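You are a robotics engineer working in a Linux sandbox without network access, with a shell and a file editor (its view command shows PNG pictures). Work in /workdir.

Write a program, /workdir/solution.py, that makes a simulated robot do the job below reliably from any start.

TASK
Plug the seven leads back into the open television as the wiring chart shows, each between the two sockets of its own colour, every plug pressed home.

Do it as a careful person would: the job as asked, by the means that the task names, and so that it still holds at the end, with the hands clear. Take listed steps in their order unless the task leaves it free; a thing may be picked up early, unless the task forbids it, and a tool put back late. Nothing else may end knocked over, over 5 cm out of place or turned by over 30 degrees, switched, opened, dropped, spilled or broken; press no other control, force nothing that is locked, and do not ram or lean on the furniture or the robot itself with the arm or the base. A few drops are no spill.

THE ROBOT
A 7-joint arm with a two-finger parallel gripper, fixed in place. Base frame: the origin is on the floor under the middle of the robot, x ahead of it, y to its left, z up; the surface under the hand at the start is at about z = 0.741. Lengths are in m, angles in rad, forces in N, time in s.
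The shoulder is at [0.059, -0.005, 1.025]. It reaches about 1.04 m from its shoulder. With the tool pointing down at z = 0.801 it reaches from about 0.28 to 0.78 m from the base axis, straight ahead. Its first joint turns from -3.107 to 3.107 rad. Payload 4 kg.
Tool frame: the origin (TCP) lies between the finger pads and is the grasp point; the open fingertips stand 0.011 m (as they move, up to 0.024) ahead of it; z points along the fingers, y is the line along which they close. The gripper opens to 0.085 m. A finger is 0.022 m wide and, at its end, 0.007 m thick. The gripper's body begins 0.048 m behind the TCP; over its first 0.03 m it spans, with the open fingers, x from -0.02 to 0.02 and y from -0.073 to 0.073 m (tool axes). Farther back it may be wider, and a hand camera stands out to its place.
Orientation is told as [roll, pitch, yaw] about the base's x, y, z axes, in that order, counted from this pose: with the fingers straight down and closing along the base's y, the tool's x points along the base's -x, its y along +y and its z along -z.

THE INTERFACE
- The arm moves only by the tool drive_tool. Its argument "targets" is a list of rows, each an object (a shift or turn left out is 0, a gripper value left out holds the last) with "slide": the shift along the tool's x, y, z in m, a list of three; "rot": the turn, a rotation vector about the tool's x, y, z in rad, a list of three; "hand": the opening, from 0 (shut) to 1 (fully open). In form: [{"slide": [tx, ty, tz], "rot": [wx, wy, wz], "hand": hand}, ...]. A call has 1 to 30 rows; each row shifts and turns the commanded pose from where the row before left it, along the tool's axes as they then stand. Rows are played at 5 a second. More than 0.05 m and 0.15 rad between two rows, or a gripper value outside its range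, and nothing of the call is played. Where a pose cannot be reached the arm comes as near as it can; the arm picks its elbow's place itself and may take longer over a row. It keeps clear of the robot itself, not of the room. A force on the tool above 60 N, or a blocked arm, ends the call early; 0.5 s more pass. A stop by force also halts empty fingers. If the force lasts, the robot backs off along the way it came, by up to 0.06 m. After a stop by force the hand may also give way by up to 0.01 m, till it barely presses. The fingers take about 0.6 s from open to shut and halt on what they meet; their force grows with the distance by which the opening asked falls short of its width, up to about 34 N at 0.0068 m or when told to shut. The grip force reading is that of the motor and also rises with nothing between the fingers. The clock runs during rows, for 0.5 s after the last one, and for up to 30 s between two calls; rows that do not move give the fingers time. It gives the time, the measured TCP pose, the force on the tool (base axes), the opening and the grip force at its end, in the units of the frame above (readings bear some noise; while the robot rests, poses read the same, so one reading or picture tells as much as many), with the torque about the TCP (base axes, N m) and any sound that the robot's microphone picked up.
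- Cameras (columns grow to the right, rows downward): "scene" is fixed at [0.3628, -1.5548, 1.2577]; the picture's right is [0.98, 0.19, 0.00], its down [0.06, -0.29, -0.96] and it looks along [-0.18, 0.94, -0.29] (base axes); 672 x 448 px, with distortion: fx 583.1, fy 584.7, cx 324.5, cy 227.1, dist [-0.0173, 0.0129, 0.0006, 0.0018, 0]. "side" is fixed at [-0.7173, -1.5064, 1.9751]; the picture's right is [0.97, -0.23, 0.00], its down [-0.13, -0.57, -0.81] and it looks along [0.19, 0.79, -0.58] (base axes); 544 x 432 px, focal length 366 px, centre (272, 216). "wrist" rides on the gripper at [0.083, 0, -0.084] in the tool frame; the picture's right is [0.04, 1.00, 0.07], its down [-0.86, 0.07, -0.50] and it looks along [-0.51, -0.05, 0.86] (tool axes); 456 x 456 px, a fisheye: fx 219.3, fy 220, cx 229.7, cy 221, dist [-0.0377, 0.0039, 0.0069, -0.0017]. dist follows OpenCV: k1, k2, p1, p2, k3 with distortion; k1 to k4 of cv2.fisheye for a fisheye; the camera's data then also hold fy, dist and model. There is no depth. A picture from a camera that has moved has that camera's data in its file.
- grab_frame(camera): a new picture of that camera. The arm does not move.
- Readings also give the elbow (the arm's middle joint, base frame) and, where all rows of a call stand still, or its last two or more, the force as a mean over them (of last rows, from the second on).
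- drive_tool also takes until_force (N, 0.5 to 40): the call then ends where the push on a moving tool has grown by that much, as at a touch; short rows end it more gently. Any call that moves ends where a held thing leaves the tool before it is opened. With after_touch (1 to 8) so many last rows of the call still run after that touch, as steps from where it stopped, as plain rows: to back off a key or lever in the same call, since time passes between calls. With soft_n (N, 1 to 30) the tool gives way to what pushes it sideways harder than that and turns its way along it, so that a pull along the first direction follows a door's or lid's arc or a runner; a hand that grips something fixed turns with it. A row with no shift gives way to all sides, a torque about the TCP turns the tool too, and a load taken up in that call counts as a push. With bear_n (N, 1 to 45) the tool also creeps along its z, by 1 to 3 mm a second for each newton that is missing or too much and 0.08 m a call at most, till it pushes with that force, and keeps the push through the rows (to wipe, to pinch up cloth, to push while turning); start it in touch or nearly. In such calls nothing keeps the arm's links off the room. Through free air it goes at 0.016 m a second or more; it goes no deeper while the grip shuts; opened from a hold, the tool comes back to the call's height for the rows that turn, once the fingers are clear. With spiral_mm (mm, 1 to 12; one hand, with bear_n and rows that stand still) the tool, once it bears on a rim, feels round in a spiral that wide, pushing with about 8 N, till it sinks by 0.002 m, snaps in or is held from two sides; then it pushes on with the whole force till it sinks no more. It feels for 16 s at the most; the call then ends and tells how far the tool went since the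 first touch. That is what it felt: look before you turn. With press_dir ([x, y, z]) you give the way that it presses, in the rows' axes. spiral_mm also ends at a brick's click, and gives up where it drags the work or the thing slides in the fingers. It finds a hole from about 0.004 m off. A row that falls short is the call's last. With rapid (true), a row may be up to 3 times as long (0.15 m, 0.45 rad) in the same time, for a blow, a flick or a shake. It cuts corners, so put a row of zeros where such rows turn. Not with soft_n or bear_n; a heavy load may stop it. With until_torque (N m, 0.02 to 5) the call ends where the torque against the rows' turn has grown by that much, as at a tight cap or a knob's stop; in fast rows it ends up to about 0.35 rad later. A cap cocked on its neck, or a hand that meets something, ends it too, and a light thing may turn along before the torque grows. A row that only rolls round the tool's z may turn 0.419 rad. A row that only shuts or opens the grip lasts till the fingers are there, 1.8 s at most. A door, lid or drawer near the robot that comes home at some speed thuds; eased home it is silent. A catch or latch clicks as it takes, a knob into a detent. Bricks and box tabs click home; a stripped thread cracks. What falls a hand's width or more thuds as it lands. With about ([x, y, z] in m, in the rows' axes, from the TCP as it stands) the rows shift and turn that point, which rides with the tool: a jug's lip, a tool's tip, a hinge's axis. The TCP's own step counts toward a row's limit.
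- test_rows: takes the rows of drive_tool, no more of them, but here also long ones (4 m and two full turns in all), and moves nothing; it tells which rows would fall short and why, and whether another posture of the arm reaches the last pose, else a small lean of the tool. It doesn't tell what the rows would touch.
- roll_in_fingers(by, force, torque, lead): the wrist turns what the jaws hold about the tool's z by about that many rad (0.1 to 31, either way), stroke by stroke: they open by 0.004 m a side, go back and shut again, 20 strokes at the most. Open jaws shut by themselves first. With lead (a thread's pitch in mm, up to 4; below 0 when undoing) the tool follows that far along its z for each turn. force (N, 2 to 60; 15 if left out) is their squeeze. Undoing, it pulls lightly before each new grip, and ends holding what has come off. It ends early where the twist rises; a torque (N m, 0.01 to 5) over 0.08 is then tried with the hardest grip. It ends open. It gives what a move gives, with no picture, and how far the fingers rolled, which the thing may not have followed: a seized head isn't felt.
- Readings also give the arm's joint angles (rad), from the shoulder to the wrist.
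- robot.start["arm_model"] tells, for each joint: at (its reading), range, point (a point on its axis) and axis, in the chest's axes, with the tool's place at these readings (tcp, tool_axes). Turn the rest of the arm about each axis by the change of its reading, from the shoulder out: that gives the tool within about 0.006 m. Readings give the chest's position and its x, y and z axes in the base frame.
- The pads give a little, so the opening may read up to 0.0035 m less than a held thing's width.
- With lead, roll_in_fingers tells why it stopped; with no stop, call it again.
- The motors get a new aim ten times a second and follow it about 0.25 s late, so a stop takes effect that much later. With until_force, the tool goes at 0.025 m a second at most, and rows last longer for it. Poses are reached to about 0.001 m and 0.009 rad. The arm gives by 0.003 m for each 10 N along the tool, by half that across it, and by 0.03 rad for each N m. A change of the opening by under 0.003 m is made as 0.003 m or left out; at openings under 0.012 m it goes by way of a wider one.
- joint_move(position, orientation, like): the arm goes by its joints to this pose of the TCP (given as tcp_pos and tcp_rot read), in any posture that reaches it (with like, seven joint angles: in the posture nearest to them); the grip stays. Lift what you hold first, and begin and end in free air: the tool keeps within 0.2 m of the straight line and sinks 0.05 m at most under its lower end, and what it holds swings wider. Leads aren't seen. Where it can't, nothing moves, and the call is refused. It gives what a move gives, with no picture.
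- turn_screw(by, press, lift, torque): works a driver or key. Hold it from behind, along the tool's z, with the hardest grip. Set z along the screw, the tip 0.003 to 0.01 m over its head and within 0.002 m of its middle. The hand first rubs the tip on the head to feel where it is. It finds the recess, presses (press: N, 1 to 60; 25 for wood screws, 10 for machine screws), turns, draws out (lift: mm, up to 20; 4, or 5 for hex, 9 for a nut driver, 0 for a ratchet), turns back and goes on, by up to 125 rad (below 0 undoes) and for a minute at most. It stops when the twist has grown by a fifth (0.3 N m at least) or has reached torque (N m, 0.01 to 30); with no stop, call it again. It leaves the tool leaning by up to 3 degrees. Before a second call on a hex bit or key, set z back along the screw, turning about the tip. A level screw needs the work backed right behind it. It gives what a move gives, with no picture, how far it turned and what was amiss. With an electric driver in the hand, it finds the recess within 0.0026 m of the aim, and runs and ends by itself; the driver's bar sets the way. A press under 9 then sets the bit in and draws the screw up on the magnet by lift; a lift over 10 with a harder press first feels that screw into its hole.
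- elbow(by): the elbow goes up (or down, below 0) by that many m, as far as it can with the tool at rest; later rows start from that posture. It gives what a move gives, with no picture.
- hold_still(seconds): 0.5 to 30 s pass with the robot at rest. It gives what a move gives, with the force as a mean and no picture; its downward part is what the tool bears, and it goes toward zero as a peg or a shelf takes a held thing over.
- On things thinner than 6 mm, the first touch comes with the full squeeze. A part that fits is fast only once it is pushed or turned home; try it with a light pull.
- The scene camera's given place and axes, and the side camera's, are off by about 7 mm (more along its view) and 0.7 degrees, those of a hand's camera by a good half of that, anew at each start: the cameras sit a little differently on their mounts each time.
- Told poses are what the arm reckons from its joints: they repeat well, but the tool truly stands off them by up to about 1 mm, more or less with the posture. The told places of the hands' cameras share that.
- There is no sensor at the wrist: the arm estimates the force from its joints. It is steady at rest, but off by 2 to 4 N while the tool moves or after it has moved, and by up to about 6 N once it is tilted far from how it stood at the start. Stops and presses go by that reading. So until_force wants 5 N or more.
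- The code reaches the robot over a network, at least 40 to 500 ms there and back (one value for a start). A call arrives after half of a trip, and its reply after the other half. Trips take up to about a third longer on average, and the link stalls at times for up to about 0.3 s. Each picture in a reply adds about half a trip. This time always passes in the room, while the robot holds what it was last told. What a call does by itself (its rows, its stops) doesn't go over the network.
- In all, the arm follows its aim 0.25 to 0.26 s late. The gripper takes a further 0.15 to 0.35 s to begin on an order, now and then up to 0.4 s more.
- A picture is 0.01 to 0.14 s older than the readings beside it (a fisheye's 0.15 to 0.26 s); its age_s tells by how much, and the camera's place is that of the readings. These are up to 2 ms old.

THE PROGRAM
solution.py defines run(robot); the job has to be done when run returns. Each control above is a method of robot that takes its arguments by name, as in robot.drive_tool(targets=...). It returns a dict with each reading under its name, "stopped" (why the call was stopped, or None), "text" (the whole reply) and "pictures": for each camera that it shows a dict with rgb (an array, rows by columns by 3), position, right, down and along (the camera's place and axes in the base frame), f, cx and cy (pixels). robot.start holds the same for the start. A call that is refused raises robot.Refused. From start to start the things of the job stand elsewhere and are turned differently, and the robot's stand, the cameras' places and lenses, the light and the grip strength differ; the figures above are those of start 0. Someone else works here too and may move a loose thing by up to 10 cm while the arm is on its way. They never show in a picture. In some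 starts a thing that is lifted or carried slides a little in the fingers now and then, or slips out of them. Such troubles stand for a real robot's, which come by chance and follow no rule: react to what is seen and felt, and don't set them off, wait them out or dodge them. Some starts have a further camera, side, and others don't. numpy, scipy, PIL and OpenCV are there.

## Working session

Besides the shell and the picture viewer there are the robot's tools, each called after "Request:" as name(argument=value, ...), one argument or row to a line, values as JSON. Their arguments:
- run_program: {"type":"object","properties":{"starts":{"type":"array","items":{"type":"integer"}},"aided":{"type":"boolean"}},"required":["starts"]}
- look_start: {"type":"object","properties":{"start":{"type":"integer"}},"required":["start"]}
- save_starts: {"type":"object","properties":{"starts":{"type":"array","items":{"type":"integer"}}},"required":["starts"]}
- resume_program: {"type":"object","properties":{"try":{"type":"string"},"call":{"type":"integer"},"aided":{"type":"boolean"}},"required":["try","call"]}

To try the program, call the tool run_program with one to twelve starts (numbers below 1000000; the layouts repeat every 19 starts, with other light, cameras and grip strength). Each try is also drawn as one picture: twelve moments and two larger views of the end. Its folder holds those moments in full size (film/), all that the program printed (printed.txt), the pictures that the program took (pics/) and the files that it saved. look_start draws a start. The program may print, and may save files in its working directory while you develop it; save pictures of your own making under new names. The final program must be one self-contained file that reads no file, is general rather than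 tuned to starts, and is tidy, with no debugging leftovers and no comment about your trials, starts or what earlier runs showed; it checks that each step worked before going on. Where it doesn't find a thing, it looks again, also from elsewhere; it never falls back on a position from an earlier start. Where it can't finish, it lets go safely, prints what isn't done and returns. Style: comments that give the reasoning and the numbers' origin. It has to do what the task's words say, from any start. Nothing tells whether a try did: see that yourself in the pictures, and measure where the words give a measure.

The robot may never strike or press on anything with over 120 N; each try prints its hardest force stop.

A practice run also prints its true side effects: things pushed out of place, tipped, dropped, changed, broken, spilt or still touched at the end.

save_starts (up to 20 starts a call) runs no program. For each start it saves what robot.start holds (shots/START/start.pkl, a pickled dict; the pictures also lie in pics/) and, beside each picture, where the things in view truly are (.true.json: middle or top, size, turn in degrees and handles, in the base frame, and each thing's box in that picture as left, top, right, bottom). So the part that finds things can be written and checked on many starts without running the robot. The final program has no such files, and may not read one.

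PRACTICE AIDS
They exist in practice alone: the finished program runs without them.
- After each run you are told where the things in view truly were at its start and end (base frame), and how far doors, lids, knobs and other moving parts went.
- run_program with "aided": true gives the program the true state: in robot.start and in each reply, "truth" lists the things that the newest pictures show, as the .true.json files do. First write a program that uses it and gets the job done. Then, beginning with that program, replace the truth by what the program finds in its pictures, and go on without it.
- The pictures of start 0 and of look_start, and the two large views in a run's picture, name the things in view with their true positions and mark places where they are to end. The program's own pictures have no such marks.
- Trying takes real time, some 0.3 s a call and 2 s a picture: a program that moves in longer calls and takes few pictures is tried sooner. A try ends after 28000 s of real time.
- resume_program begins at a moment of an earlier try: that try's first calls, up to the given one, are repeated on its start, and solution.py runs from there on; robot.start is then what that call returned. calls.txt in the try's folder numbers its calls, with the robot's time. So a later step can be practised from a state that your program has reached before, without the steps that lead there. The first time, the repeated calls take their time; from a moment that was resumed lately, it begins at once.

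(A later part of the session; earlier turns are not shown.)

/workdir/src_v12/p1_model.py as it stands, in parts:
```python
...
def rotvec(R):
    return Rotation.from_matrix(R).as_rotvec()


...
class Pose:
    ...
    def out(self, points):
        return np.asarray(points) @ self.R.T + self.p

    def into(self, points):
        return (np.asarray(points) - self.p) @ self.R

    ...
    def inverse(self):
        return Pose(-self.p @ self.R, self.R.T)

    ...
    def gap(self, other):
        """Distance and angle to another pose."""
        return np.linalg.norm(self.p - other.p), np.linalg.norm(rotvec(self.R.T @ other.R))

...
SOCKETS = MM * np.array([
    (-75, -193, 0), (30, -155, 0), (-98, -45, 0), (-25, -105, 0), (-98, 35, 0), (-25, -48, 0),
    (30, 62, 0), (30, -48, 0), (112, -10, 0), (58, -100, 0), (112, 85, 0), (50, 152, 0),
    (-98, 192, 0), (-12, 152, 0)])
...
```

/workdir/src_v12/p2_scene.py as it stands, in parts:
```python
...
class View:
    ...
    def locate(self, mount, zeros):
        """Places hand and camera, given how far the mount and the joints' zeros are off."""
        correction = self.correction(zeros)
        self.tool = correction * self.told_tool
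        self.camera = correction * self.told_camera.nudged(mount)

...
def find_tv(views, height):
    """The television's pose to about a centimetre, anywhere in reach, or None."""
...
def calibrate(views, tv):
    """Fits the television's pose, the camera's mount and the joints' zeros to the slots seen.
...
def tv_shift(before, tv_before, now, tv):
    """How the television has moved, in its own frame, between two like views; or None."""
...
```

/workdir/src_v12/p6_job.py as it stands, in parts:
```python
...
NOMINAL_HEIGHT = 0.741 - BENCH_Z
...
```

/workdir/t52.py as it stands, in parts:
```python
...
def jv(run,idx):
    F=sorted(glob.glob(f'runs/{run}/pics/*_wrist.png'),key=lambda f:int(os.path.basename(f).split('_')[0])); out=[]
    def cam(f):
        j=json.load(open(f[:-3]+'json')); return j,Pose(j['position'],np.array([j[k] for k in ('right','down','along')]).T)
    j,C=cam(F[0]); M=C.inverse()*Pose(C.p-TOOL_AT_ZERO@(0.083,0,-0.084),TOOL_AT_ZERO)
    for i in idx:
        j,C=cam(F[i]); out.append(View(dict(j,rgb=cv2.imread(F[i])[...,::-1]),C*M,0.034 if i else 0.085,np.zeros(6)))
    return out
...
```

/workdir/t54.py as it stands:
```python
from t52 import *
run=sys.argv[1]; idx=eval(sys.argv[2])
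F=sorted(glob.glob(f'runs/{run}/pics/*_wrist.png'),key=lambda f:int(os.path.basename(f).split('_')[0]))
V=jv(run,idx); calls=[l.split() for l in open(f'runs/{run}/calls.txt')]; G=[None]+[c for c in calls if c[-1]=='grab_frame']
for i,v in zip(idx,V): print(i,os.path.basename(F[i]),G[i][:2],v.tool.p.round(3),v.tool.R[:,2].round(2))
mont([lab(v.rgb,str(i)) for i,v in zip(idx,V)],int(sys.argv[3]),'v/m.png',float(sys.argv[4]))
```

Request:
run_program(
  starts=[158,159,160,161,162,163,164,165,166,167,168,169],
  aided=false,
)

```text
start 158: the program ran to its end; ended at 2251 s after 1081 calls; force stops 0; side effects: none; picture: runs/037_start158/film.png
truly, at the start (base frame, m): brown lead middle [0.458, 0.172, 0.752]; brown plug middle [0.334, 0.194, 0.755], turned -100.0 degrees; brown plug middle [0.582, 0.152, 0.755], turned -100.0 degrees; pink lead middle [0.544, 0.243, 0.753]; pink plug middle [0.429, 0.29, 0.755], turned -112.0 degrees; pink plug middle [0.659, 0.197, 0.755], turned -112.0 degrees; red lead middle [0.574, 0.212, 0.752]; red plug middle [0.443, 0.189, 0.755], turned -79.0 degrees; red plug middle [0.705, 0.238, 0.755], turned -79.0 degrees; blue lead middle [0.365, -0.505, 0.752]; blue plug middle [0.241, -0.463, 0.755], turned -108.0 degrees; blue plug middle [0.49, -0.545, 0.755], turned -108.0 degrees; green lead middle [0.474, 0.297, 0.752]; green plug middle [0.342, 0.319, 0.755], turned -99.0 degrees; green plug middle [0.607, 0.277, 0.755], turned -99.0 degrees; yellow lead middle [0.433, -0.36, 0.752]
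truly, at the end (base frame, m): brown lead middle [0.386, 0.078, 0.857]; brown plug middle [0.361, 0.109, 0.796], turned -102.0 degrees; brown plug middle [0.437, 0.052, 0.795], turned -102.0 degrees; pink lead middle [0.547, 0.017, 0.846]; pink plug middle [0.546, -0.037, 0.796], turned -101.0 degrees; pink plug middle [0.498, 0.04, 0.795], turned -104.0 degrees; red lead middle [0.428, -0.101, 0.838]; red plug middle [0.461, -0.044, 0.795], turned -103.0 degrees; red plug middle [0.439, -0.152, 0.795], turned -103.0 degrees; blue lead middle [0.516, -0.174, 0.83]; blue plug middle [0.456, -0.209, 0.795], turned 77.0 degrees; blue plug middle [0.527, -0.131, 0.795], turned 77.0 degrees; green lead middle [0.371, -0.064, 0.839]; green plug middle [0.33, -0.046, 0.796], turned 76.0 degrees; green plug middle [0.385, -0.141, 0.796], turned -103.0 degrees; yellow lead middle [0.355, -0.134, 0.842]
red lead: its plug sits badly in the fingers
All seven leads are plugged in.

start 159: the program ran to its end; ended at 1895 s after 952 calls; force stops 0; side effects: none; picture: runs/037_start159/film.png
truly, at the start (base frame, m): brown lead middle [0.454, 0.188, 0.738]; brown plug middle [0.329, 0.205, 0.741], turned -97.0 degrees; brown plug middle [0.579, 0.174, 0.741], turned -97.0 degrees; pink lead middle [0.52, 0.293, 0.738]; pink plug middle [0.409, 0.347, 0.741], turned -115.0 degrees; pink plug middle [0.633, 0.24, 0.741], turned -115.0 degrees; red lead middle [0.452, 0.246, 0.738]; red plug middle [0.321, 0.275, 0.741], turned -102.0 degrees; red plug middle [0.583, 0.22, 0.741], turned -102.0 degrees; blue lead middle [0.282, -0.469, 0.738]; blue plug middle [0.152, -0.483, 0.741], turned -83.0 degrees; blue plug middle [0.412, -0.452, 0.741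], turned -83.0 degrees; green lead middle [0.477, 0.352, 0.738]; green plug middle [0.35, 0.394, 0.741], turned -108.0 degrees; green plug middle [0.605, 0.313, 0.741], turned -108.0 degrees; yellow lead middle [0.445, -0.339, 0.738]
truly, at the end (base frame, m): brown lead middle [0.364, 0.112, 0.845]; brown plug middle [0.406, 0.078, 0.781], turned 73.0 degrees; brown plug middle [0.335, 0.143, 0.781], turned 72.0 degrees; pink lead middle [0.473, 0.036, 0.828]; pink plug middle [0.505, -0.021, 0.781], turned 72.0 degrees; pink plug middle [0.465, 0.061, 0.781], turned -107.0 degrees; red lead middle [0.389, -0.052, 0.832]; red plug middle [0.387, -0.125, 0.781], turned 71.0 degrees; red plug middle [0.419, -0.02, 0.781], turned -106.0 degrees; blue lead middle [0.462, -0.155, 0.813]; blue plug middle [0.399, -0.183, 0.781], turned 71.0 degrees; blue plug middle [0.477, -0.112, 0.781], turned 72.0 degrees; green lead middle [0.33, -0.029, 0.818]; green plug middle [0.289, -0.008, 0.781], turned 70.0 degrees; green plug middle [0.335, -0.108, 0.781], turned -107.0 degrees; yellow lead middle [0.306, -0.097, 0.822]
All seven leads are plugged in.

start 160: the program ran to its end; ended at 1603 s after 868 calls; force stops 0; side effects: none; picture: runs/037_start160/film.png
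truly, at the start (base frame, m): brown lead middle [0.374, 0.324, 0.753]; brown plug middle [0.249, 0.308, 0.756], turned -82.0 degrees; brown plug middle [0.498, 0.342, 0.756], turned -82.0 degrees; pink lead middle [0.351, 0.419, 0.753]; pink plug middle [0.231, 0.389, 0.756], turned -76.0 degrees; pink plug middle [0.472, 0.45, 0.756], turned -76.0 degrees; red lead middle [0.455, 0.423, 0.753]; red plug middle [0.327, 0.385, 0.756], turned -73.0 degrees; red plug middle [0.582, 0.464, 0.756], turned -73.0 degrees; blue lead middle [0.617, -0.273, 0.753]; blue plug middle [0.502, -0.335, 0.756], turned -61.0 degrees; blue plug middle [0.73, -0.207, 0.756], turned -59.0 degrees; green lead middle [0.418, 0.484, 0.753]; green plug middle [0.286, 0.46, 0.756], turned -79.0 degrees; green plug middle [0.549, 0.512, 0.756], turned -79.0 degrees; yellow lead middle [0.606, -0.172, 0.753]
truly, at the end (base frame, m): brown lead middle [0.326, 0.184, 0.846]; brown plug middle [0.389, 0.199, 0.796], turned 111.0 degrees; brown plug middle [0.295, 0.208, 0.796], turned -70.0 degrees; pink lead middle [0.47, 0.209, 0.844]; pink plug middle [0.528, 0.178, 0.796], turned 109.0 degrees; pink plug middle [0.448, 0.22, 0.796], turned -70.0 degrees; red lead middle [0.455, 0.088, 0.846]; red plug middle [0.496, 0.026, 0.796], turned 108.0 degrees; red plug middle [0.459, 0.128, 0.796], turned -70.0 degrees; blue lead middle [0.542, 0.028, 0.858]; blue plug middle [0.561, 0.088, 0.796], turned -71.0 degrees; blue plug middle [0.54, -0.014, 0.796], turned -69.0 degrees; green lead middle [0.395, 0.065, 0.843]; green plug middle [0.348, 0.06, 0.796], turned 108.0 degrees; green plug middle [0.444, 0.007, 0.796], turned -70.0 degrees; yellow lead middle [0.412, -0.003, 0.84]
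All seven leads are plugged in.

start 161: the program ran to its end; ended at 1868 s after 1040 calls; force stops 0; side effects: none; picture: runs/037_start161/film.png
truly, at the start (base frame, m): brown lead middle [0.59, 0.213, 0.752]; brown plug middle [0.464, 0.224, 0.755], turned -95.0 degrees; brown plug middle [0.715, 0.204, 0.755], turned -95.0 degrees; pink lead middle [0.525, 0.29, 0.752]; pink plug middle [0.4, 0.291, 0.755], turned -90.0 degrees; pink plug middle [0.649, 0.29, 0.755], turned -90.0 degrees; red lead middle [0.629, 0.274, 0.753]; red plug middle [0.495, 0.28, 0.757], turned -92.0 degrees; red plug middle [0.762, 0.267, 0.755], turned -93.0 degrees; blue lead middle [0.519, -0.45, 0.752]; blue plug middle [0.392, -0.418, 0.755], turned -103.0 degrees; blue plug middle [0.647, -0.479, 0.755], turned -103.0 degrees; green lead middle [0.63, 0.336, 0.752]; green plug middle [0.497, 0.332, 0.755], turned -88.0 degrees; green plug middle [0.764, 0.343, 0.755], turned -88.0 degrees; yellow lead middle [0.628, -0.302, 0.752]
truly, at the end (base frame, m): brown lead middle [0.482, 0.104, 0.858]; brown plug middle [0.447, 0.136, 0.795], turned -90.0 degrees; brown plug middle [0.533, 0.096, 0.795], turned -89.0 degrees; pink lead middle [0.621, 0.057, 0.818]; pink plug middle [0.657, 0.029, 0.795], turned -89.0 degrees; pink plug middle [0.595, 0.096, 0.795], turned 89.0 degrees; red lead middle [0.585, -0.055, 0.861]; red plug middle [0.575, -0.104, 0.795], turned -88.0 degrees; red plug middle [0.575, 0.006, 0.795], turned 88.0 degrees; blue lead middle [0.616, -0.096, 0.845]; blue plug middle [0.657, -0.066, 0.795], turned 90.0 degrees; blue plug middle [0.603, -0.156, 0.795], turned 90.0 degrees; green lead middle [0.493, -0.041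, 0.846]; green plug middle [0.447, -0.021, 0.796], turned 92.0 degrees; green plug middle [0.52, -0.105, 0.795], turned -91.0 degrees; yellow lead middle [0.484, -0.149, 0.857]
green lead: its plug slipped in the fingers
All seven leads are plugged in.

start 162: the program ran to its end; ended at 2485 s after 1330 calls; force stops 0; side effects: none; picture: runs/037_start162/film.png
truly, at the start (base frame, m): brown lead middle [0.448, 0.239, 0.742]; brown plug middle [0.322, 0.233, 0.745], turned -87.0 degrees; brown plug middle [0.574, 0.247, 0.745], turned -87.0 degrees; pink lead middle [0.549, 0.367, 0.742]; pink plug middle [0.431, 0.328, 0.745], turned -71.0 degrees; pink plug middle [0.666, 0.408, 0.745], turned -71.0 degrees; red lead middle [0.536, 0.274, 0.742]; red plug middle [0.404, 0.254, 0.745], turned -81.0 degrees; red plug middle [0.668, 0.296, 0.745], turned -81.0 degrees; blue lead middle [0.488, -0.406, 0.742]; blue plug middle [0.357, -0.409, 0.745], turned -88.0 degrees; blue plug middle [0.619, -0.4, 0.745], turned -88.0 degrees; green lead middle [0.544, 0.438, 0.742]; green plug middle [0.411, 0.424, 0.745], turned -83.0 degrees; green plug middle [0.676, 0.456, 0.745], turned -83.0 degrees; yellow lead middle [0.526, -0.298, 0.742]
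truly, at the end (base frame, m): brown lead middle [0.357, 0.108, 0.836]; brown plug middle [0.421, 0.112, 0.785], turned 101.0 degrees; brown plug middle [0.33, 0.137, 0.785], turned -80.0 degrees; pink lead middle [0.511, 0.107, 0.829]; pink plug middle [0.555, 0.067, 0.785], turned 99.0 degrees; pink plug middle [0.482, 0.122, 0.785], turned -81.0 degrees; red lead middle [0.464, -0.009, 0.831]; red plug middle [0.496, -0.078, 0.785], turned 98.0 degrees; red plug middle [0.478, 0.03, 0.785], turned -79.0 degrees; blue lead middle [0.543, -0.086, 0.846]; blue plug middle [0.57, -0.027, 0.785], turned -80.0 degrees; blue plug middle [0.532, -0.125, 0.785], turned -80.0 degrees; green lead middle [0.389, -0.029, 0.809]; green plug middle [0.356, -0.017, 0.785], turned 97.0 degrees; green plug middle [0.441, -0.087, 0.785], turned -83.0 degrees; yellow lead middle [0.407, -0.093, 0.833]
green lead: its plug slipped in the fingers
green lead: the fingers missed it
green lead: the fingers missed it
green lead: its plug did not snap in
All seven leads are plugged in.

start 163: the program ran to its end; ended at 1898 s after 995 calls; force stops 0; side effects: none; picture: runs/037_start163/film.png
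truly, at the start (base frame, m): brown lead middle [0.499, 0.324, 0.753]; brown plug middle [0.373, 0.331, 0.756], turned -93.0 degrees; brown plug middle [0.625, 0.319, 0.756], turned -93.0 degrees; pink lead middle [0.434, 0.41, 0.753]; pink plug middle [0.311, 0.39, 0.756], turned -80.0 degrees; pink plug middle [0.556, 0.43, 0.758], turned -81.0 degrees; red lead middle [0.527, 0.395, 0.753]; red plug middle [0.394, 0.404, 0.759], turned -94.0 degrees; red plug middle [0.661, 0.388, 0.756], turned -94.0 degrees; blue lead middle [0.499, -0.354, 0.753]; blue plug middle [0.371, -0.384, 0.756], turned -77.0 degrees; blue plug middle [0.626, -0.323, 0.756], turned -77.0 degrees; green lead middle [0.508, 0.441, 0.753]; green plug middle [0.374, 0.452, 0.756], turned -94.0 degrees; green plug middle [0.641, 0.434, 0.756], turned -94.0 degrees; yellow lead middle [0.643, -0.177, 0.753]
truly, at the end (base frame, m): brown lead middle [0.494, 0.236, 0.829]; brown plug middle [0.429, 0.242, 0.796], turned 95.0 degrees; brown plug middle [0.517, 0.207, 0.796], turned 94.0 degrees; pink lead middle [0.617, 0.168, 0.857]; pink plug middle [0.645, 0.147, 0.796], turned 93.0 degrees; pink plug middle [0.579, 0.211, 0.796], turned 92.0 degrees; red lead middle [0.565, 0.054, 0.859]; red plug middle [0.571, 0.01, 0.796], turned 92.0 degrees; red plug middle [0.564, 0.12, 0.796], turned 92.0 degrees; blue lead middle [0.626, 0.011, 0.862]; blue plug middle [0.602, -0.04, 0.796], turned -85.0 degrees; blue plug middle [0.651, 0.053, 0.796], turned 92.0 degrees; green lead middle [0.46, 0.047, 0.854]; green plug middle [0.438, 0.085, 0.796], turned 96.0 degrees; green plug middle [0.516, 0.006, 0.796], turned -87.0 degrees; yellow lead middle [0.465, -0.028, 0.856]
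All seven leads are plugged in.

start 164: the program ran to its end; ended at 2443 s after 1168 calls; force stops 0; side effects: none; picture: runs/037_start164/film.png
truly, at the start (base frame, m): brown lead middle [0.359, 0.277, 0.734]; brown plug middle [0.236, 0.249, 0.736], turned -77.0 degrees; brown plug middle [0.481, 0.306, 0.736], turned -77.0 degrees; pink lead middle [0.408, 0.38, 0.734]; pink plug middle [0.291, 0.338, 0.736], turned -70.0 degrees; pink plug middle [0.524, 0.423, 0.736], turned -70.0 degrees; red lead middle [0.405, 0.304, 0.733]; red plug middle [0.275, 0.275, 0.736], turned -77.0 degrees; red plug middle [0.535, 0.336, 0.736], turned -77.0 degrees; blue lead middle [0.615, -0.348, 0.733]; blue plug middle [0.485, -0.332, 0.736], turned -96.0 degrees; blue plug middle [0.746, -0.36, 0.736], turned -96.0 degrees; green lead middle [0.46, 0.456, 0.733]; green plug middle [0.328, 0.438, 0.736], turned -82.0 degrees; green plug middle [0.593, 0.476, 0.736], turned -82.0 degrees; yellow lead middle [0.622, -0.202, 0.734]
truly, at the end (base frame, m): brown lead middle [0.321, 0.153, 0.84]; brown plug middle [0.279, 0.167, 0.777], turned -71.0 degrees; brown plug middle [0.374, 0.159, 0.777], turned -70.0 degrees; pink lead middle [0.454, 0.171, 0.822]; pink plug middle [0.513, 0.138, 0.777], turned 109.0 degrees; pink plug middle [0.432, 0.18, 0.776], turned -70.0 degrees; red lead middle [0.439, 0.036, 0.831]; red plug middle [0.482, -0.015, 0.777], turned 108.0 degrees; red plug middle [0.444, 0.088, 0.777], turned -70.0 degrees; blue lead middle [0.533, 0.007, 0.842]; blue plug middle [0.526, -0.054, 0.776], turned -68.0 degrees; blue plug middle [0.546, 0.049, 0.777], turned -69.0 degrees; green lead middle [0.384, 0.026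, 0.806]; green plug middle [0.333, 0.019, 0.777], turned 107.0 degrees; green plug middle [0.43, -0.034, 0.777], turned -71.0 degrees; yellow lead middle [0.4, -0.043, 0.821]
yellow lead: its plug did not snap in
All seven leads are plugged in.

start 165: the program ran to its end; ended at 2185 s after 1083 calls; force stops 0; side effects: none; picture: runs/037_start165/film.png
truly, at the start (base frame, m): brown lead middle [0.582, 0.124, 0.75]; brown plug middle [0.456, 0.133, 0.753], turned -94.0 degrees; brown plug middle [0.708, 0.117, 0.753], turned -94.0 degrees; pink lead middle [0.728, 0.217, 0.75]; pink plug middle [0.604, 0.218, 0.753], turned -90.0 degrees; pink plug middle [0.852, 0.218, 0.753], turned -90.0 degrees; red lead middle [0.678, 0.163, 0.75]; red plug middle [0.545, 0.151, 0.753], turned -82.0 degrees; red plug middle [0.811, 0.177, 0.753], turned -84.0 degrees; blue lead middle [0.616, -0.467, 0.75]; blue plug middle [0.49, -0.432, 0.753], turned -108.0 degrees; blue plug middle [0.745, -0.479, 0.753], turned -88.0 degrees; green lead middle [0.734, 0.145, 0.75]; green plug middle [0.6, 0.144, 0.753], turned -88.0 degrees; green plug middle [0.868, 0.146, 0.753], turned -90.0 degrees; yellow lead middle [0.55, -0.453, 0.752]
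truly, at the end (base frame, m): brown lead middle [0.579, 0.051, 0.832]; brown plug middle [0.516, 0.068, 0.793], turned 84.0 degrees; brown plug middle [0.596, 0.017, 0.793], turned 84.0 degrees; pink lead middle [0.7, -0.028, 0.853]; pink plug middle [0.658, 0.01, 0.793], turned -97.0 degrees; pink plug middle [0.711, -0.065, 0.793], turned 84.0 degrees; red lead middle [0.617, -0.14, 0.861]; red plug middle [0.613, -0.186, 0.794], turned -96.0 degrees; red plug middle [0.626, -0.078, 0.794], turned 81.0 degrees; blue lead middle [0.687, -0.21, 0.81]; blue plug middle [0.699, -0.159, 0.793], turned -96.0 degrees; blue plug middle [0.634, -0.242, 0.793], turned 84.0 degrees; green lead middle [0.533, -0.122, 0.834]; green plug middle [0.496, -0.088, 0.794], turned 80.0 degrees; green plug middle [0.558, -0.179, 0.793], turned 83.0 degrees; yellow lead middle [0.523, -0.224, 0.842]
All seven leads are plugged in.

start 166: the program ran to its end; ended at 6711 s after 3004 calls; force stops 1, the hardest at 60 N; side effects: none; picture: runs/037_start166/film.png
truly, at the start (base frame, m): brown lead middle [0.558, 0.3, 0.734]; brown plug middle [0.433, 0.287, 0.738], turned -83.0 degrees; brown plug middle [0.683, 0.314, 0.736], turned -84.0 degrees; pink lead middle [0.576, 0.387, 0.733]; pink plug middle [0.452, 0.381, 0.736], turned -87.0 degrees; pink plug middle [0.7, 0.396, 0.736], turned -87.0 degrees; red lead middle [0.488, 0.307, 0.733]; red plug middle [0.359, 0.276, 0.736], turned -76.0 degrees; red plug middle [0.618, 0.341, 0.736], turned -76.0 degrees; blue lead middle [0.601, -0.384, 0.733]; blue plug middle [0.48, -0.436, 0.736], turned -66.0 degrees; blue plug middle [0.72, -0.329, 0.736], turned -66.0 degrees; green lead middle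 [0.527, 0.446, 0.733]; green plug middle [0.393, 0.453, 0.736], turned -93.0 degrees; green plug middle [0.66, 0.441, 0.736], turned -93.0 degrees; yellow lead middle [0.557, -0.243, 0.733]
truly, at the end (base frame, m): brown lead middle [0.438, 0.153, 0.839]; brown plug middle [0.385, 0.176, 0.776], turned -87.0 degrees; brown plug middle [0.472, 0.136, 0.776], turned 93.0 degrees; pink lead middle [0.568, 0.107, 0.842]; pink plug middle [0.596, 0.071, 0.777], turned -89.0 degrees; pink plug middle [0.534, 0.137, 0.777], turned -91.0 degrees; red lead middle [0.486, -0.015, 0.806]; red plug middle [0.516, -0.062, 0.777], turned 90.0 degrees; red plug middle [0.514, 0.046, 0.779], turned -89.0 degrees; blue lead middle [0.556, -0.076, 0.837]; blue plug middle [0.597, -0.024, 0.776], turned -88.0 degrees; blue plug middle [0.545, -0.115, 0.776], turned -89.0 degrees; green lead middle [0.545, 0.325, 0.753]; green plug middle [0.487, 0.36, 0.737], turned 47.0 degrees; yellow lead middle [0.428, -0.062, 0.799]; yellow plug middle [0.462, -0.12, 0.776], turned 88.0 degrees
green lead: its plug slipped in the fingers
green lead: its socket is not to be felt
green lead: the pads did not close flat on its plug
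green lead: its plug slipped in the fingers
green lead: its socket is not to be felt
green lead: its plug is not where it was expected
green lead: the lead was held back or lost on the way
green lead: its plug is not where it was expected
green lead: the lead was held back or lost on the way
green lead: its plug is not where it was expected
green lead: its plug is not where it was expected
green lead: it is not to be seen
green lead: its plug is not where it was expected
green lead: its plug is not where it was expected
red lead: the fingers missed it
red lead: the lead was held back or lost on the way
red lead: its plug went out of sight
green lead: its plug is not where it was expected
green lead: its plug is not where it was expected
green lead: its plug is not where it was expected
green lead: its plug is not where it was expected
green lead: its plug is not where it was expected
green lead: the lead was held back or lost on the way
green lead: the fingers missed it
green lead: its plug is not where it was expected
Not plugged in at both ends: green

start 167: the program ran to its end; ended at 2240 s after 1187 calls; force stops 0; side effects: none; picture: runs/037_start167/film.png
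truly, at the start (base frame, m): brown lead middle [0.488, 0.18, 0.735]; brown plug middle [0.362, 0.181, 0.736], turned -91.0 degrees; brown plug middle [0.614, 0.184, 0.739], turned -89.0 degrees; pink lead middle [0.558, 0.268, 0.734]; pink plug middle [0.434, 0.266, 0.736], turned -88.0 degrees; pink plug middle [0.683, 0.272, 0.736], turned -88.0 degrees; red lead middle [0.552, 0.184, 0.733]; red plug middle [0.419, 0.198, 0.736], turned -96.0 degrees; red plug middle [0.685, 0.171, 0.736], turned -96.0 degrees; blue lead middle [0.605, -0.472, 0.733]; blue plug middle [0.474, -0.481, 0.736], turned -85.0 degrees; blue plug middle [0.735, -0.46, 0.736], turned -85.0 degrees; green lead middle [0.641, 0.303, 0.733]; green plug middle [0.518, 0.357, 0.736], turned -114.0 degrees; green plug middle [0.763, 0.25, 0.736], turned -115.0 degrees; yellow lead middle [0.549, -0.351, 0.734]
truly, at the end (base frame, m): brown lead middle [0.474, 0.109, 0.816]; brown plug middle [0.436, 0.098, 0.777], turned -99.0 degrees; brown plug middle [0.516, 0.045, 0.777], turned -98.0 degrees; pink lead middle [0.601, 0.016, 0.828]; pink plug middle [0.628, -0.04, 0.777], turned -97.0 degrees; pink plug middle [0.577, 0.035, 0.776], turned -100.0 degrees; red lead middle [0.536, -0.081, 0.823]; red plug middle [0.527, -0.159, 0.777], turned 80.0 degrees; red plug middle [0.544, -0.051, 0.777], turned -100.0 degrees; blue lead middle [0.566, -0.174, 0.839]; blue plug middle [0.614, -0.134, 0.777], turned 83.0 degrees; blue plug middle [0.547, -0.215, 0.777], turned -97.0 degrees; green lead middle [0.421, -0.102, 0.831]; green plug middle [0.413, -0.058, 0.776], turned 84.0 degrees; green plug middle [0.473, -0.152, 0.777], turned -98.0 degrees; yellow lead middle [0.44, -0.146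, 0.821]
brown lead: its plug slipped in the fingers
All seven leads are plugged in.

start 168: the program ran to its end; ended at 2192 s after 947 calls; force stops 0; side effects: none; picture: runs/037_start168/film.png
truly, at the start (base frame, m): brown lead middle [0.432, 0.095, 0.739]; brown plug middle [0.31, 0.126, 0.741], turned -104.0 degrees; brown plug middle [0.554, 0.067, 0.741], turned -104.0 degrees; pink lead middle [0.41, 0.167, 0.738]; pink plug middle [0.286, 0.172, 0.741], turned -92.0 degrees; pink plug middle [0.534, 0.162, 0.741], turned -94.0 degrees; red lead middle [0.512, 0.162, 0.74]; red plug middle [0.393, 0.217, 0.742], turned -124.0 degrees; red plug middle [0.641, 0.133, 0.741], turned -98.0 degrees; blue lead middle [0.371, -0.55, 0.739]; blue plug middle [0.25, -0.5, 0.743], turned -112.0 degrees; blue plug middle [0.493, -0.599, 0.741], turned -113.0 degrees; green lead middle [0.494, 0.24, 0.738]; green plug middle [0.36, 0.244, 0.741], turned -91.0 degrees; green plug middle [0.628, 0.239, 0.741], turned -91.0 degrees; yellow lead middle [0.316, -0.433, 0.739]
truly, at the end (base frame, m): brown lead middle [0.312, -0.002, 0.842]; brown plug middle [0.363, -0.011, 0.782], turned 86.0 degrees; brown plug middle [0.28, 0.036, 0.782], turned 85.0 degrees; pink lead middle [0.443, -0.028, 0.827]; pink plug middle [0.424, -0.016, 0.781], turned 85.0 degrees; pink plug middle [0.48, -0.087, 0.782], turned -96.0 degrees; red lead middle [0.373, -0.141, 0.833]; red plug middle [0.397, -0.104, 0.782], turned 86.0 degrees; red plug middle [0.388, -0.213, 0.783], turned -95.0 degrees; blue lead middle [0.431, -0.227, 0.844]; blue plug middle [0.473, -0.182, 0.782], turned -94.0 degrees; blue plug middle [0.412, -0.267, 0.782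], turned -93.0 degrees; green lead middle [0.278, -0.168, 0.838]; green plug middle [0.267, -0.12, 0.782], turned 88.0 degrees; green plug middle [0.333, -0.209, 0.782], turned -95.0 degrees; yellow lead middle [0.299, -0.207, 0.831]
All seven leads are plugged in.

start 169: the program ran to its end; ended at 2149 s after 1112 calls; force stops 0; side effects: none; picture: runs/037_start169/film.png
truly, at the start (base frame, m): brown lead middle [0.58, 0.085, 0.737]; brown plug middle [0.464, 0.134, 0.74], turned -114.0 degrees; brown plug middle [0.696, 0.038, 0.74], turned -115.0 degrees; pink lead middle [0.6, 0.18, 0.739]; pink plug middle [0.477, 0.171, 0.74], turned -92.0 degrees; pink plug middle [0.716, 0.219, 0.74], turned -64.0 degrees; red lead middle [0.649, 0.175, 0.737]; red plug middle [0.521, 0.214, 0.74], turned -106.0 degrees; red plug middle [0.777, 0.139, 0.74], turned -105.0 degrees; blue lead middle [0.413, -0.548, 0.737]; blue plug middle [0.288, -0.51, 0.74], turned -106.0 degrees; blue plug middle [0.539, -0.584, 0.74], turned -106.0 degrees; green lead middle [0.535, 0.28, 0.737]; green plug middle [0.401, 0.278, 0.74], turned -88.0 degrees; green plug middle [0.668, 0.286, 0.74], turned -88.0 degrees; yellow lead middle [0.507, -0.411, 0.738]
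truly, at the end (base frame, m): brown lead middle [0.448, 0.042, 0.843]; brown plug middle [0.421, 0.079, 0.781], turned -105.0 degrees; brown plug middle [0.495, 0.019, 0.781], turned -104.0 degrees; pink lead middle [0.58, -0.046, 0.842]; pink plug middle [0.555, 0.004, 0.781], turned -106.0 degrees; pink plug middle [0.599, -0.076, 0.781], turned -104.0 degrees; red lead middle [0.476, -0.132, 0.829]; red plug middle [0.487, -0.185, 0.781], turned 76.0 degrees; red plug middle [0.514, -0.078, 0.78], turned 74.0 degrees; blue lead middle [0.527, -0.206, 0.843]; blue plug middle [0.576, -0.168, 0.781], turned -103.0 degrees; blue plug middle [0.502, -0.242, 0.781], turned -103.0 degrees; green lead middle [0.424, -0.094, 0.825]; green plug middle [0.383, -0.074, 0.781], turned 74.0 degrees; green plug middle [0.434, -0.171, 0.781], turned -104.0 degrees; yellow lead middle [0.378, -0.187, 0.843]
white lead: its plug did not snap in
All seven leads are plugged in.
```

```bash
cd /workdir; export OMP_NUM_THREADS=1 OPENBLAS_NUM_THREADS=1; python3 t52.py 037; cp v/m.png v/m037.png; cp v/n.png v/n037.png; ls runs/037_start166/pics/*_wrist.png | wc -l
```

```text
037_start158 tv moved [-0.4  0.6  0. ] -0.02 open slots []
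037_start159 tv moved [0.4 0.2 0. ] -0.06 open slots []
037_start160 tv moved [-0.  -0.1  0. ] 0.01 open slots []
037_start161 tv moved [0.1 0.3 0. ] -0.0 open slots []
037_start162 tv moved [-0.1 -0.   0. ] -0.01 open slots []
037_start163 tv moved [ 0.1 -0.3  0. ] 0.03 open slots []
037_start164 tv moved [-0.1  0.2  0. ] -0.02 open slots [8, 5]
037_start165 tv moved [0.1 0.1 0. ] 0.03 open slots [10]
037_start166 tv moved [-51.7 -34.5   0. ] 0.55 open slots [5, 4, 5, 4, 5, 4, 4, 5]
037_start167 tv moved [0.3 0.1 0. ] -0.02 open slots [1]
037_start168 tv moved [ 0.4 -0.   0. ] 0.02 open slots []
037_start169 tv moved [0.4 0.2 0. ] 0.04 open slots []
623
```

View /workdir/v/n037.png

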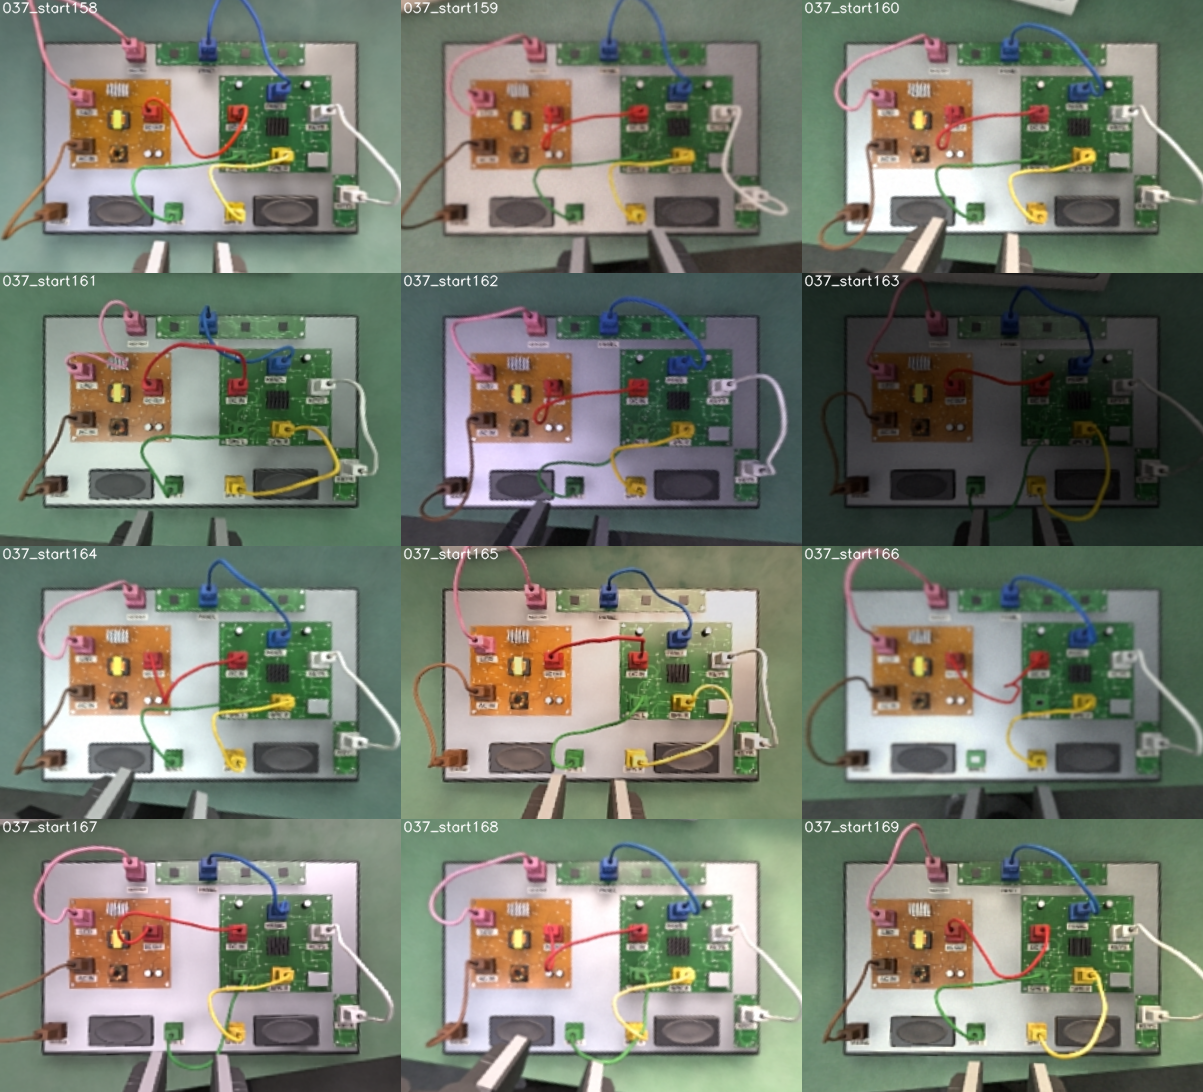

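View /workdir/v/m037.png

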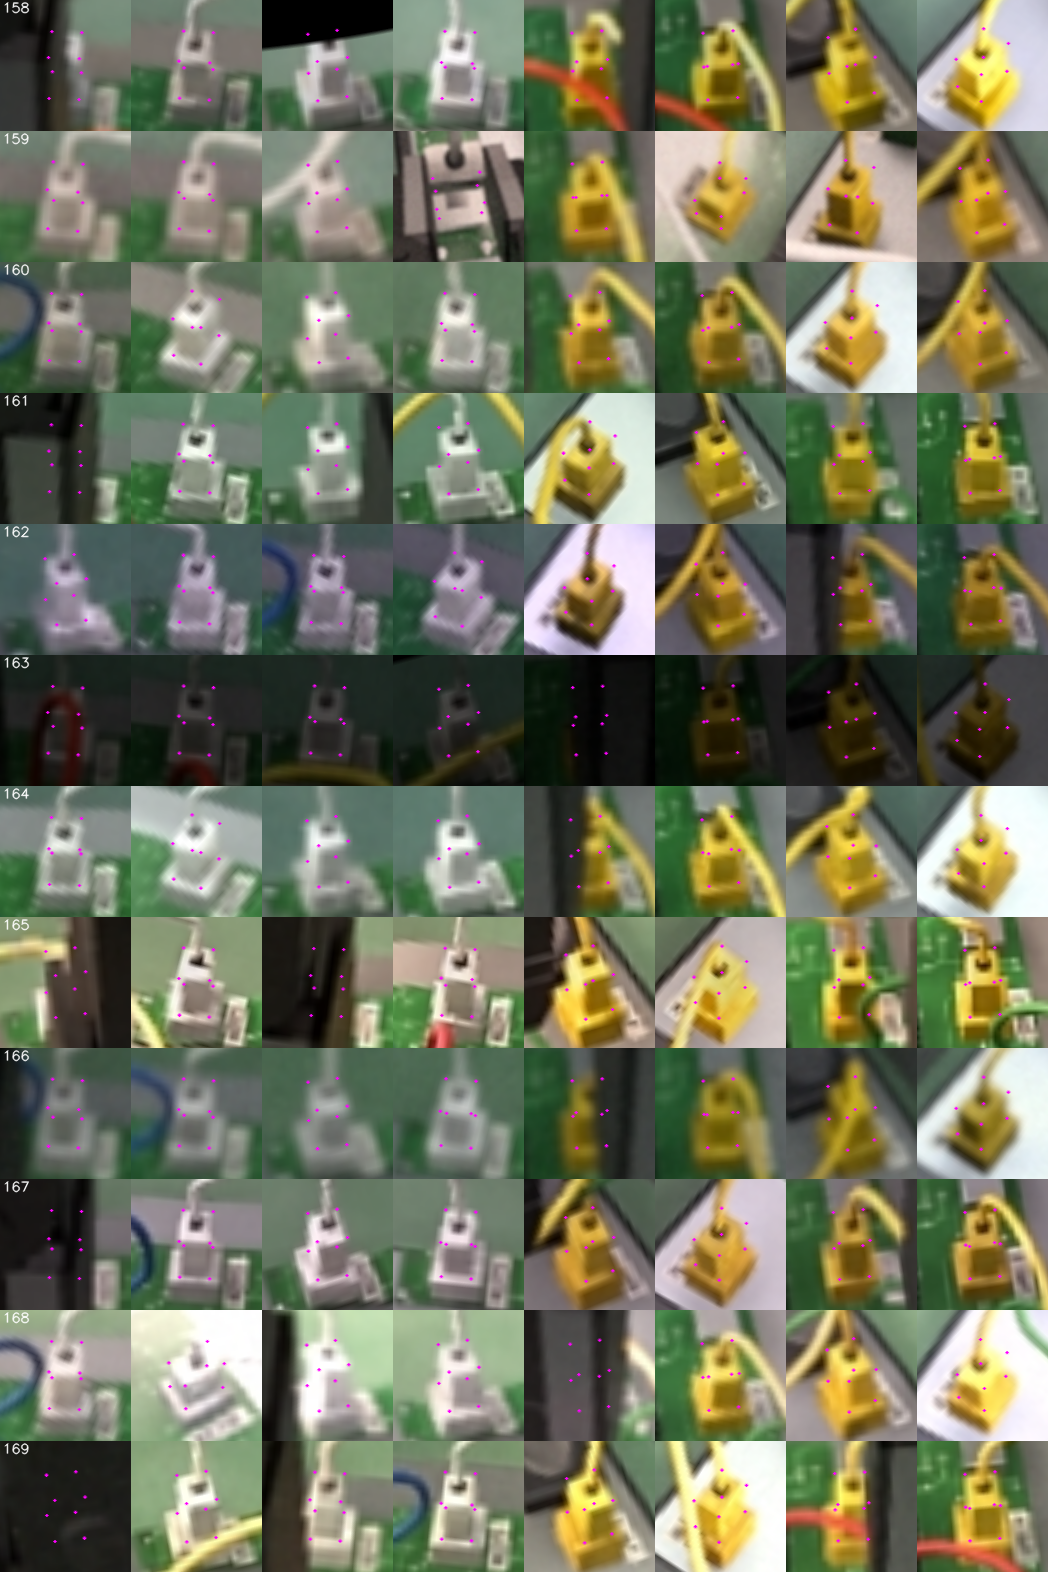

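```bash
cd /workdir; export OMP_NUM_THREADS=1 OPENBLAS_NUM_THREADS=1; cat > t85.py <<'E'
from t52 import *
run=sys.argv[1]
F=sorted(glob.glob(f'runs/{run}/pics/*_wrist.png'),key=lambda f:int(os.path.basename(f).split('_')[0]))
V=jv(run,range(int(sys.argv[2])))
tv,m=calibrate(V[2:9],find_tv(V[:2],NOMINAL_HEIGHT))[:2]
for v in V: v.locate(m,np.zeros(7))
cur=tv; low=[]
for i,v in enumerate(V):
    if i>12 and np.all(np.array(v.tool.gap(cur*tv.inverse()*V[2].tool))<(0.02,0.1)):
        sh=tv_shift(V[2],tv,v,cur)
        if sh and np.abs(sh.out(SOCKETS)-SOCKETS).max()>0.002: cur=cur*sh; print(i,'TV',((tv.inverse()*cur).p*1e3).round(),np.degrees(rotvec((tv.inverse()*cur).R)[2]).round(1))
    p=cur.into(v.tool.p)
    if p[2]<0.04: low.append(f'{i}:{(p*1e3).round().astype(int).tolist()}')
print(' '.join(low))
E
python3 t85.py 037_start166 623
```

```text
77 TV [-29.   9.   0.] 0.0
427 TV [-46. -21.   0.] 0.7
482 TV [-51. -34.   0.] 0.6
17:[140, 315, 26] 18:[-9, 336, 27] 19:[28, 483, 25] 20:[102, 423, -9] 21:[102, 423, -27] 22:[102, 423, -27] 25:[-136, -319, 37] 26:[-192, -181, 36] 28:[-53, -229, 10] 29:[-53, -230, -10] 30:[-53, -230, -10] 46:[-104, 60, 34] 47:[-104, 60, 13] 48:[-107, 62, 13] 49:[-107, 62, 13] 64:[-96, 40, 35] 65:[-99, 40, 14] 70:[-58, 83, 26] 71:[-59, 83, 7] 72:[-61, 84, 6] 73:[-61, 84, 6] 89:[-220, 126, 32] 96:[-33, 47, 22] 97:[-30, 50, 2] 98:[-30, 49, 2] 105:[68, 63, 33] 106:[65, 63, 13] 107:[69, 63, 13] 108:[73, 65, 12] 141:[96, -345, 27] 143:[162, -155, 27] 144:[-163, -338, 29] 145:[-210, -197, 28] 147:[-53, -271, -4] 148:[-53, -271, -25] 149:[-53, -270, -25] 152:[-158, -330, 32] 153:[-208, -191, 32] 155:[-78, -249, -1] 156:[-78, -249, -20] 157:[-78, -249, -20] 162:[19, 379, 27] 163:[89, 308, -7] 164:[90, 307, -27] 165:[90, 307, -27] 179:[-7, 317, 32] 180:[61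, 238, 6] 181:[62, 239, -13] 182:[62, 239, -13] 185:[128, -432, 26] 186:[67, -295, 28] 187:[211, -250, 26] 188:[191, -368, -7] 189:[192, -367, -27] 190:[192, -367, -27] 193:[-88, -326, 33] 196:[-15, -251, 1] 197:[-16, -251, -19] 198:[-16, -251, -19] 201:[100, 305, 30] 202:[55, 448, 31] 203:[202, 480, 39] 204:[171, 366, -6] 205:[170, 366, -27] 206:[171, 365, -27] 211:[-105, 364, 31] 212:[-23, 286, -2] 213:[-23, 286, -22] 214:[-23, 286, -22] 219:[90, 360, 26] 220:[153, 283, -6] 221:[154, 284, -25] 222:[153, 284, -25] 226:[-87, 383, 31] 227:[60, 418, 30] 228:[55, 295, -4] 229:[55, 294, -24] 230:[55, 294, -24] 233:[160, -375, 27] 235:[229, -186, 28] 236:[220, -299, -7] 237:[220, -301, -28] 238:[220, -301, -28] 241:[-138, -363, 31] 242:[-181, -222, 30] 244:[-20, -305, 0] 245:[-20, -305, -21] 246:[-20, -305, -21] 314:[-23, -71, 25] 315:[-20, -72, 25] 316:[-25, -64, 24] 425:[0, -18, 37] 426:[1, -21, 16] 450:[-49, 11, 26] 451:[-47, 12, 5] 452:[-48, 12, 5] 455:[-57, 312, 33] 456:[60, 408, 36] 457:[144, 284, 35] 480:[-7, 2, 37] 481:[-8, 1, 17] 497:[-20, 9, 32] 498:[-20, 8, 12] 499:[-17, 6, 13] 504:[-1, 18, 26] 505:[2, 14, 6] 506:[2, 15, 6] 612:[147, 290, 28] 613:[117, 436, 29] 614:[267, 452, 39]
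```

```bash
cd /workdir; sed -n 1,138p src/p7_job.py | grep -v DBG
```

```text
# ---------------------------------------------------------------------------
# Pressing a plug home
# ---------------------------------------------------------------------------

# Arm and grip together give about this much for each newton, downward and sideways.
GIVE_DOWN, GIVE_ASIDE = 0.45 * MM, 0.2 * MM


class Insertion:
    """Feels for a slot with the held plug and presses it in until it snaps.

    The plug is lifted between tries: dragged over the socket, it would pivot in the fingers.
    """

    def __init__(self, arm, home, held):
        self.arm, self.home, self.down = arm, home, home.R[:, 0]
        # The hand's pose that has the plug's tip in the slot's mouth.
        self.top = (home * held.inverse()).shifted(-TIP_LENGTH * self.down)
        self.unloaded = arm.force
        arm.sounds = ''

    @property
    def snapped(self):
        return 'snap' in self.arm.sounds

    @property
    def depth(self):
        return (self.arm.pose.p - self.top.p) @ self.down

    @property
    def load(self):
        return (self.unloaded - self.arm.force) @ self.down

    def slide(self, by):
        """Shifts the arm's aim, which under load lies ahead of where the hand is."""
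        return self.arm.drive([{'slide': (by @ self.arm.pose.R).tolist()}])

    def touch(self, aim):
        """Sets the plug down with about 7 N, by aiming 3 mm too deep."""
        self.arm.follow([aim.shifted(-0.007 * self.down), aim.shifted(-0.003 * self.down)], 0.1)
        self.unloaded = self.arm.force
        self.arm.follow([aim.shifted(0.003 * self.down)], 0.07)

    def lift(self):
        self.slide(-(max(self.load, 0) * GIVE_DOWN + max(self.depth, 0) + 0.006) * self.down)

    def find_level(self):
        """Feels the socket's top beside the slot: pictures tell a held plug's length least well."""
        self.top = self.top.shifted(-0.003 * self.down)
        for _ in range(6):
            self.touch(self.top.shifted(0.006 * self.home.R[:, 2]))
            depth = self.depth
            self.top = self.top.shifted(depth * self.down)
            if depth < 1.5 * MM:
                self.lift()
            if abs(depth) < 1.0 * MM:
                return
        raise Setback('its socket is not to be felt')

    def rock(self):
        """Rocks the plug by 5 degrees each way about the slot's mouth, to free it if wedged."""
        here, mouth = self.arm.pose, self.home.out((BODY_HALF[0], 0, 0))
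        spins = [turn(angle * here.R[:, 1]) for angle in (0, 0.04, 0.085, 0, -0.085, -0.04, 0)]
        self.arm.drive(as_rows([Pose(mouth + R @ (here.p - mouth), R @ here.R) for R in spins]))

    def push(self):
        """Pushes harder, 4 N at a time, for as long as the plug gives way. Returns the load.

        A slot resists like a spring, with up to 45 N at 4 mm, and then takes the plug in. The snap
        comes a millimetre short of home, so the push goes on until it is harder than before.
        """
        start, rocked, hardest = self.arm.pose.p, False, 14
        for step in range(20):
            if not self.snapped:
                hardest = max(hardest, self.load)
            if self.load > min(hardest + 1, 48) or self.depth > TIP_LENGTH + 2 * MM:
                break
            due = min(0.2 + 0.3 * step, 3) * MM
            if not self.snapped and (MM < self.depth < due and not rocked
                                     or self.load > 27 and self.depth > 2.5 * MM):
                self.rock()
                rocked = True
            # A hand that strays farther than it sinks is tipping the plug over on the socket.
            strayed = np.linalg.norm(np.cross(self.arm.pose.p - start, self.down))
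            if not self.snapped and (self.depth < due or strayed > max(self.depth, 2 * MM)):
                break
            # Giving way to the sideways force lets the slot centre the plug. Beyond the 1.5 mm
            # that its mouth can guide, that would only tip the plug in the fingers.
            aside = np.clip(self.arm.force - self.unloaded + self.load * self.down, -8, 8)
            if not self.slide(0.002 * self.down + 0.7 * (strayed < 1.5 * MM) * GIVE_ASIDE * aside):
                break
        return self.load

    def push_afresh(self, width):
        """Half way in, a plug stands by itself. A fresh grip, higher up, takes out any wedging."""
        self.slide(-max(self.load, 0) * GIVE_DOWN * self.down)
        self.arm.grip(width + 0.008)
        self.slide((0.003 - self.depth) * self.down)
        self.arm.grip(0)
        self.slide(0.003 * self.down)
        self.push()

    def attempt(self, width, doubt):
        """Tries the likeliest places for the slot; whether the plug snapped in."""
        self.find_level()
        # The aim is least sure in the direction of the lean, which the camera looks along.
        pads = unit(self.top.R[:, 1] - (self.top.R[:, 1] @ self.down) * self.down)
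        grid = plane_grid(7 * MM, 5 * MM, 0.25 * MM)
        chance = np.exp(-np.hypot(grid[..., 0] / 1.2, grid[..., 1] / 0.7) / MM / np.sqrt(doubt))
        offsets = grid @ np.array([np.cross(pads, self.down), pads, self.down])
        for _ in range(12):
            self.touch(self.top.shifted(offsets.reshape(-1, 3)[cv2.blur(chance, (9, 9)).argmax()]))
            tried = self.arm.pose.p - self.top.p - self.depth * self.down
            load = self.push()
            if not self.snapped and self.depth > 4 * MM:
                self.push_afresh(width)
            if self.snapped:
                self.slide(-max(self.load, 0) * GIVE_DOWN * self.down)
                return True
            # After a hard or a deep push the plug may sit differently in the fingers.
            shaken = load > 20 or self.depth > 2.5 * MM
            self.top = self.top.shifted(0.3 * self.depth * self.down)
            self.lift()
            if shaken:
                break
            chance /= 1 + (1.4 * MM / (np.linalg.norm(offsets - tried, axis=-1) + 0.2 * MM)) ** 6
        return False


# ---------------------------------------------------------------------------
# The job
# ---------------------------------------------------------------------------
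```

```bash
cd /workdir; export OMP_NUM_THREADS=1 OPENBLAS_NUM_THREADS=1; python3 t54.py 037_start166 "[22,23,29,30,31,32,33,34,44,47,49,50,51,52,62,65,66,68,71,73,74,75,76,77,87,97,98,99,106,108]" 6 0.6
```

```text
22 101_wrist.png ['81', '226.1'] [0.639 0.442 0.743] [ 0.87 -0.03 -0.5 ]
23 110_wrist.png ['88', '265.7'] [ 0.521 -0.029  0.828] [-0.52 -0.   -0.85]
29 157_wrist.png ['131', '344.0'] [ 0.484 -0.211  0.76 ] [ 0.06 -0.36 -0.93]
30 160_wrist.png ['134', '347.8'] [ 0.484 -0.211  0.76 ] [ 0.05 -0.36 -0.93]
31 167_wrist.png ['140', '368.6'] [0.455 0.053 0.828] [-0.82  0.   -0.57]
32 228_wrist.png ['198', '439.8'] [0.455 0.053 0.828] [-0.82 -0.   -0.57]
33 236_wrist.png ['205', '454.6'] [0.443 0.011 0.996] [ 0.29  0.   -0.96]
34 239_wrist.png ['208', '457.5'] [0.443 0.012 0.996] [ 0.29  0.   -0.96]
44 274_wrist.png ['240', '531.7'] [0.331 0.185 0.84 ] [-0. -0. -1.]
47 289_wrist.png ['254', '569.5'] [0.433 0.079 0.784] [-0.29 -0.83 -0.48]
49 295_wrist.png ['260', '577.1'] [0.43  0.081 0.783] [-0.18 -0.86 -0.48]
50 302_wrist.png ['266', '594.5'] [0.446 0.054 0.826] [-0.66 -0.   -0.75]
51 334_wrist.png ['296', '679.4'] [0.442 0.011 0.996] [ 0.29  0.   -0.96]
52 337_wrist.png ['299', '682.3'] [0.444 0.012 0.997] [ 0.29  0.   -0.96]
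62 371_wrist.png ['331', '760.7'] [ 0.375 -0.071  0.841] [ 0. -0. -1.]
65 384_wrist.png ['343', '791.8'] [0.438 0.059 0.785] [-0.41  0.65 -0.64]
66 397_wrist.png ['355', '830.4'] [0.444 0.011 0.996] [ 0.29  0.   -0.96]
68 403_wrist.png ['361', '841.3'] [0.612 0.023 0.849] [ 0.14  0.   -0.99]
71 416_wrist.png ['373', '868.7'] [0.478 0.102 0.777] [ 0.47  0.66 -0.59]
73 422_wrist.png ['379', '875.3'] [0.476 0.103 0.776] [ 0.49  0.65 -0.59]
74 428_wrist.png ['385', '890.9'] [0.452 0.056 0.831] [-0.67 -0.14 -0.72]
75 472_wrist.png ['428', '945.0'] [0.451 0.055 0.83 ] [-0.65 -0.07 -0.75]
76 553_wrist.png ['507', '1050.8'] [0.454 0.054 0.828] [-0.69 -0.   -0.72]
77 563_wrist.png ['516', '1071.5'] [0.443 0.011 0.996] [ 0.29  0.   -0.96]
87 597_wrist.png ['549', '1130.4'] [ 0.413 -0.215  0.959] [ 0.05 -0.34 -0.94]
97 646_wrist.png ['597', '1257.6'] [0.478 0.077 0.772] [-0.56 -0.6  -0.57]
98 650_wrist.png ['600', '1261.3'] [0.478 0.077 0.773] [-0.56 -0.6  -0.57]
99 656_wrist.png ['606', '1276.5'] [0.41  0.055 0.83 ] [-0.    0.56 -0.83]
106 754_wrist.png ['702', '1440.6'] [0.573 0.091 0.783] [ 0.07  0.01 -1.  ]
108 760_wrist.png ['708', '1447.8'] [0.58  0.092 0.782] [ 0.06  0.02 -1.  ]
```

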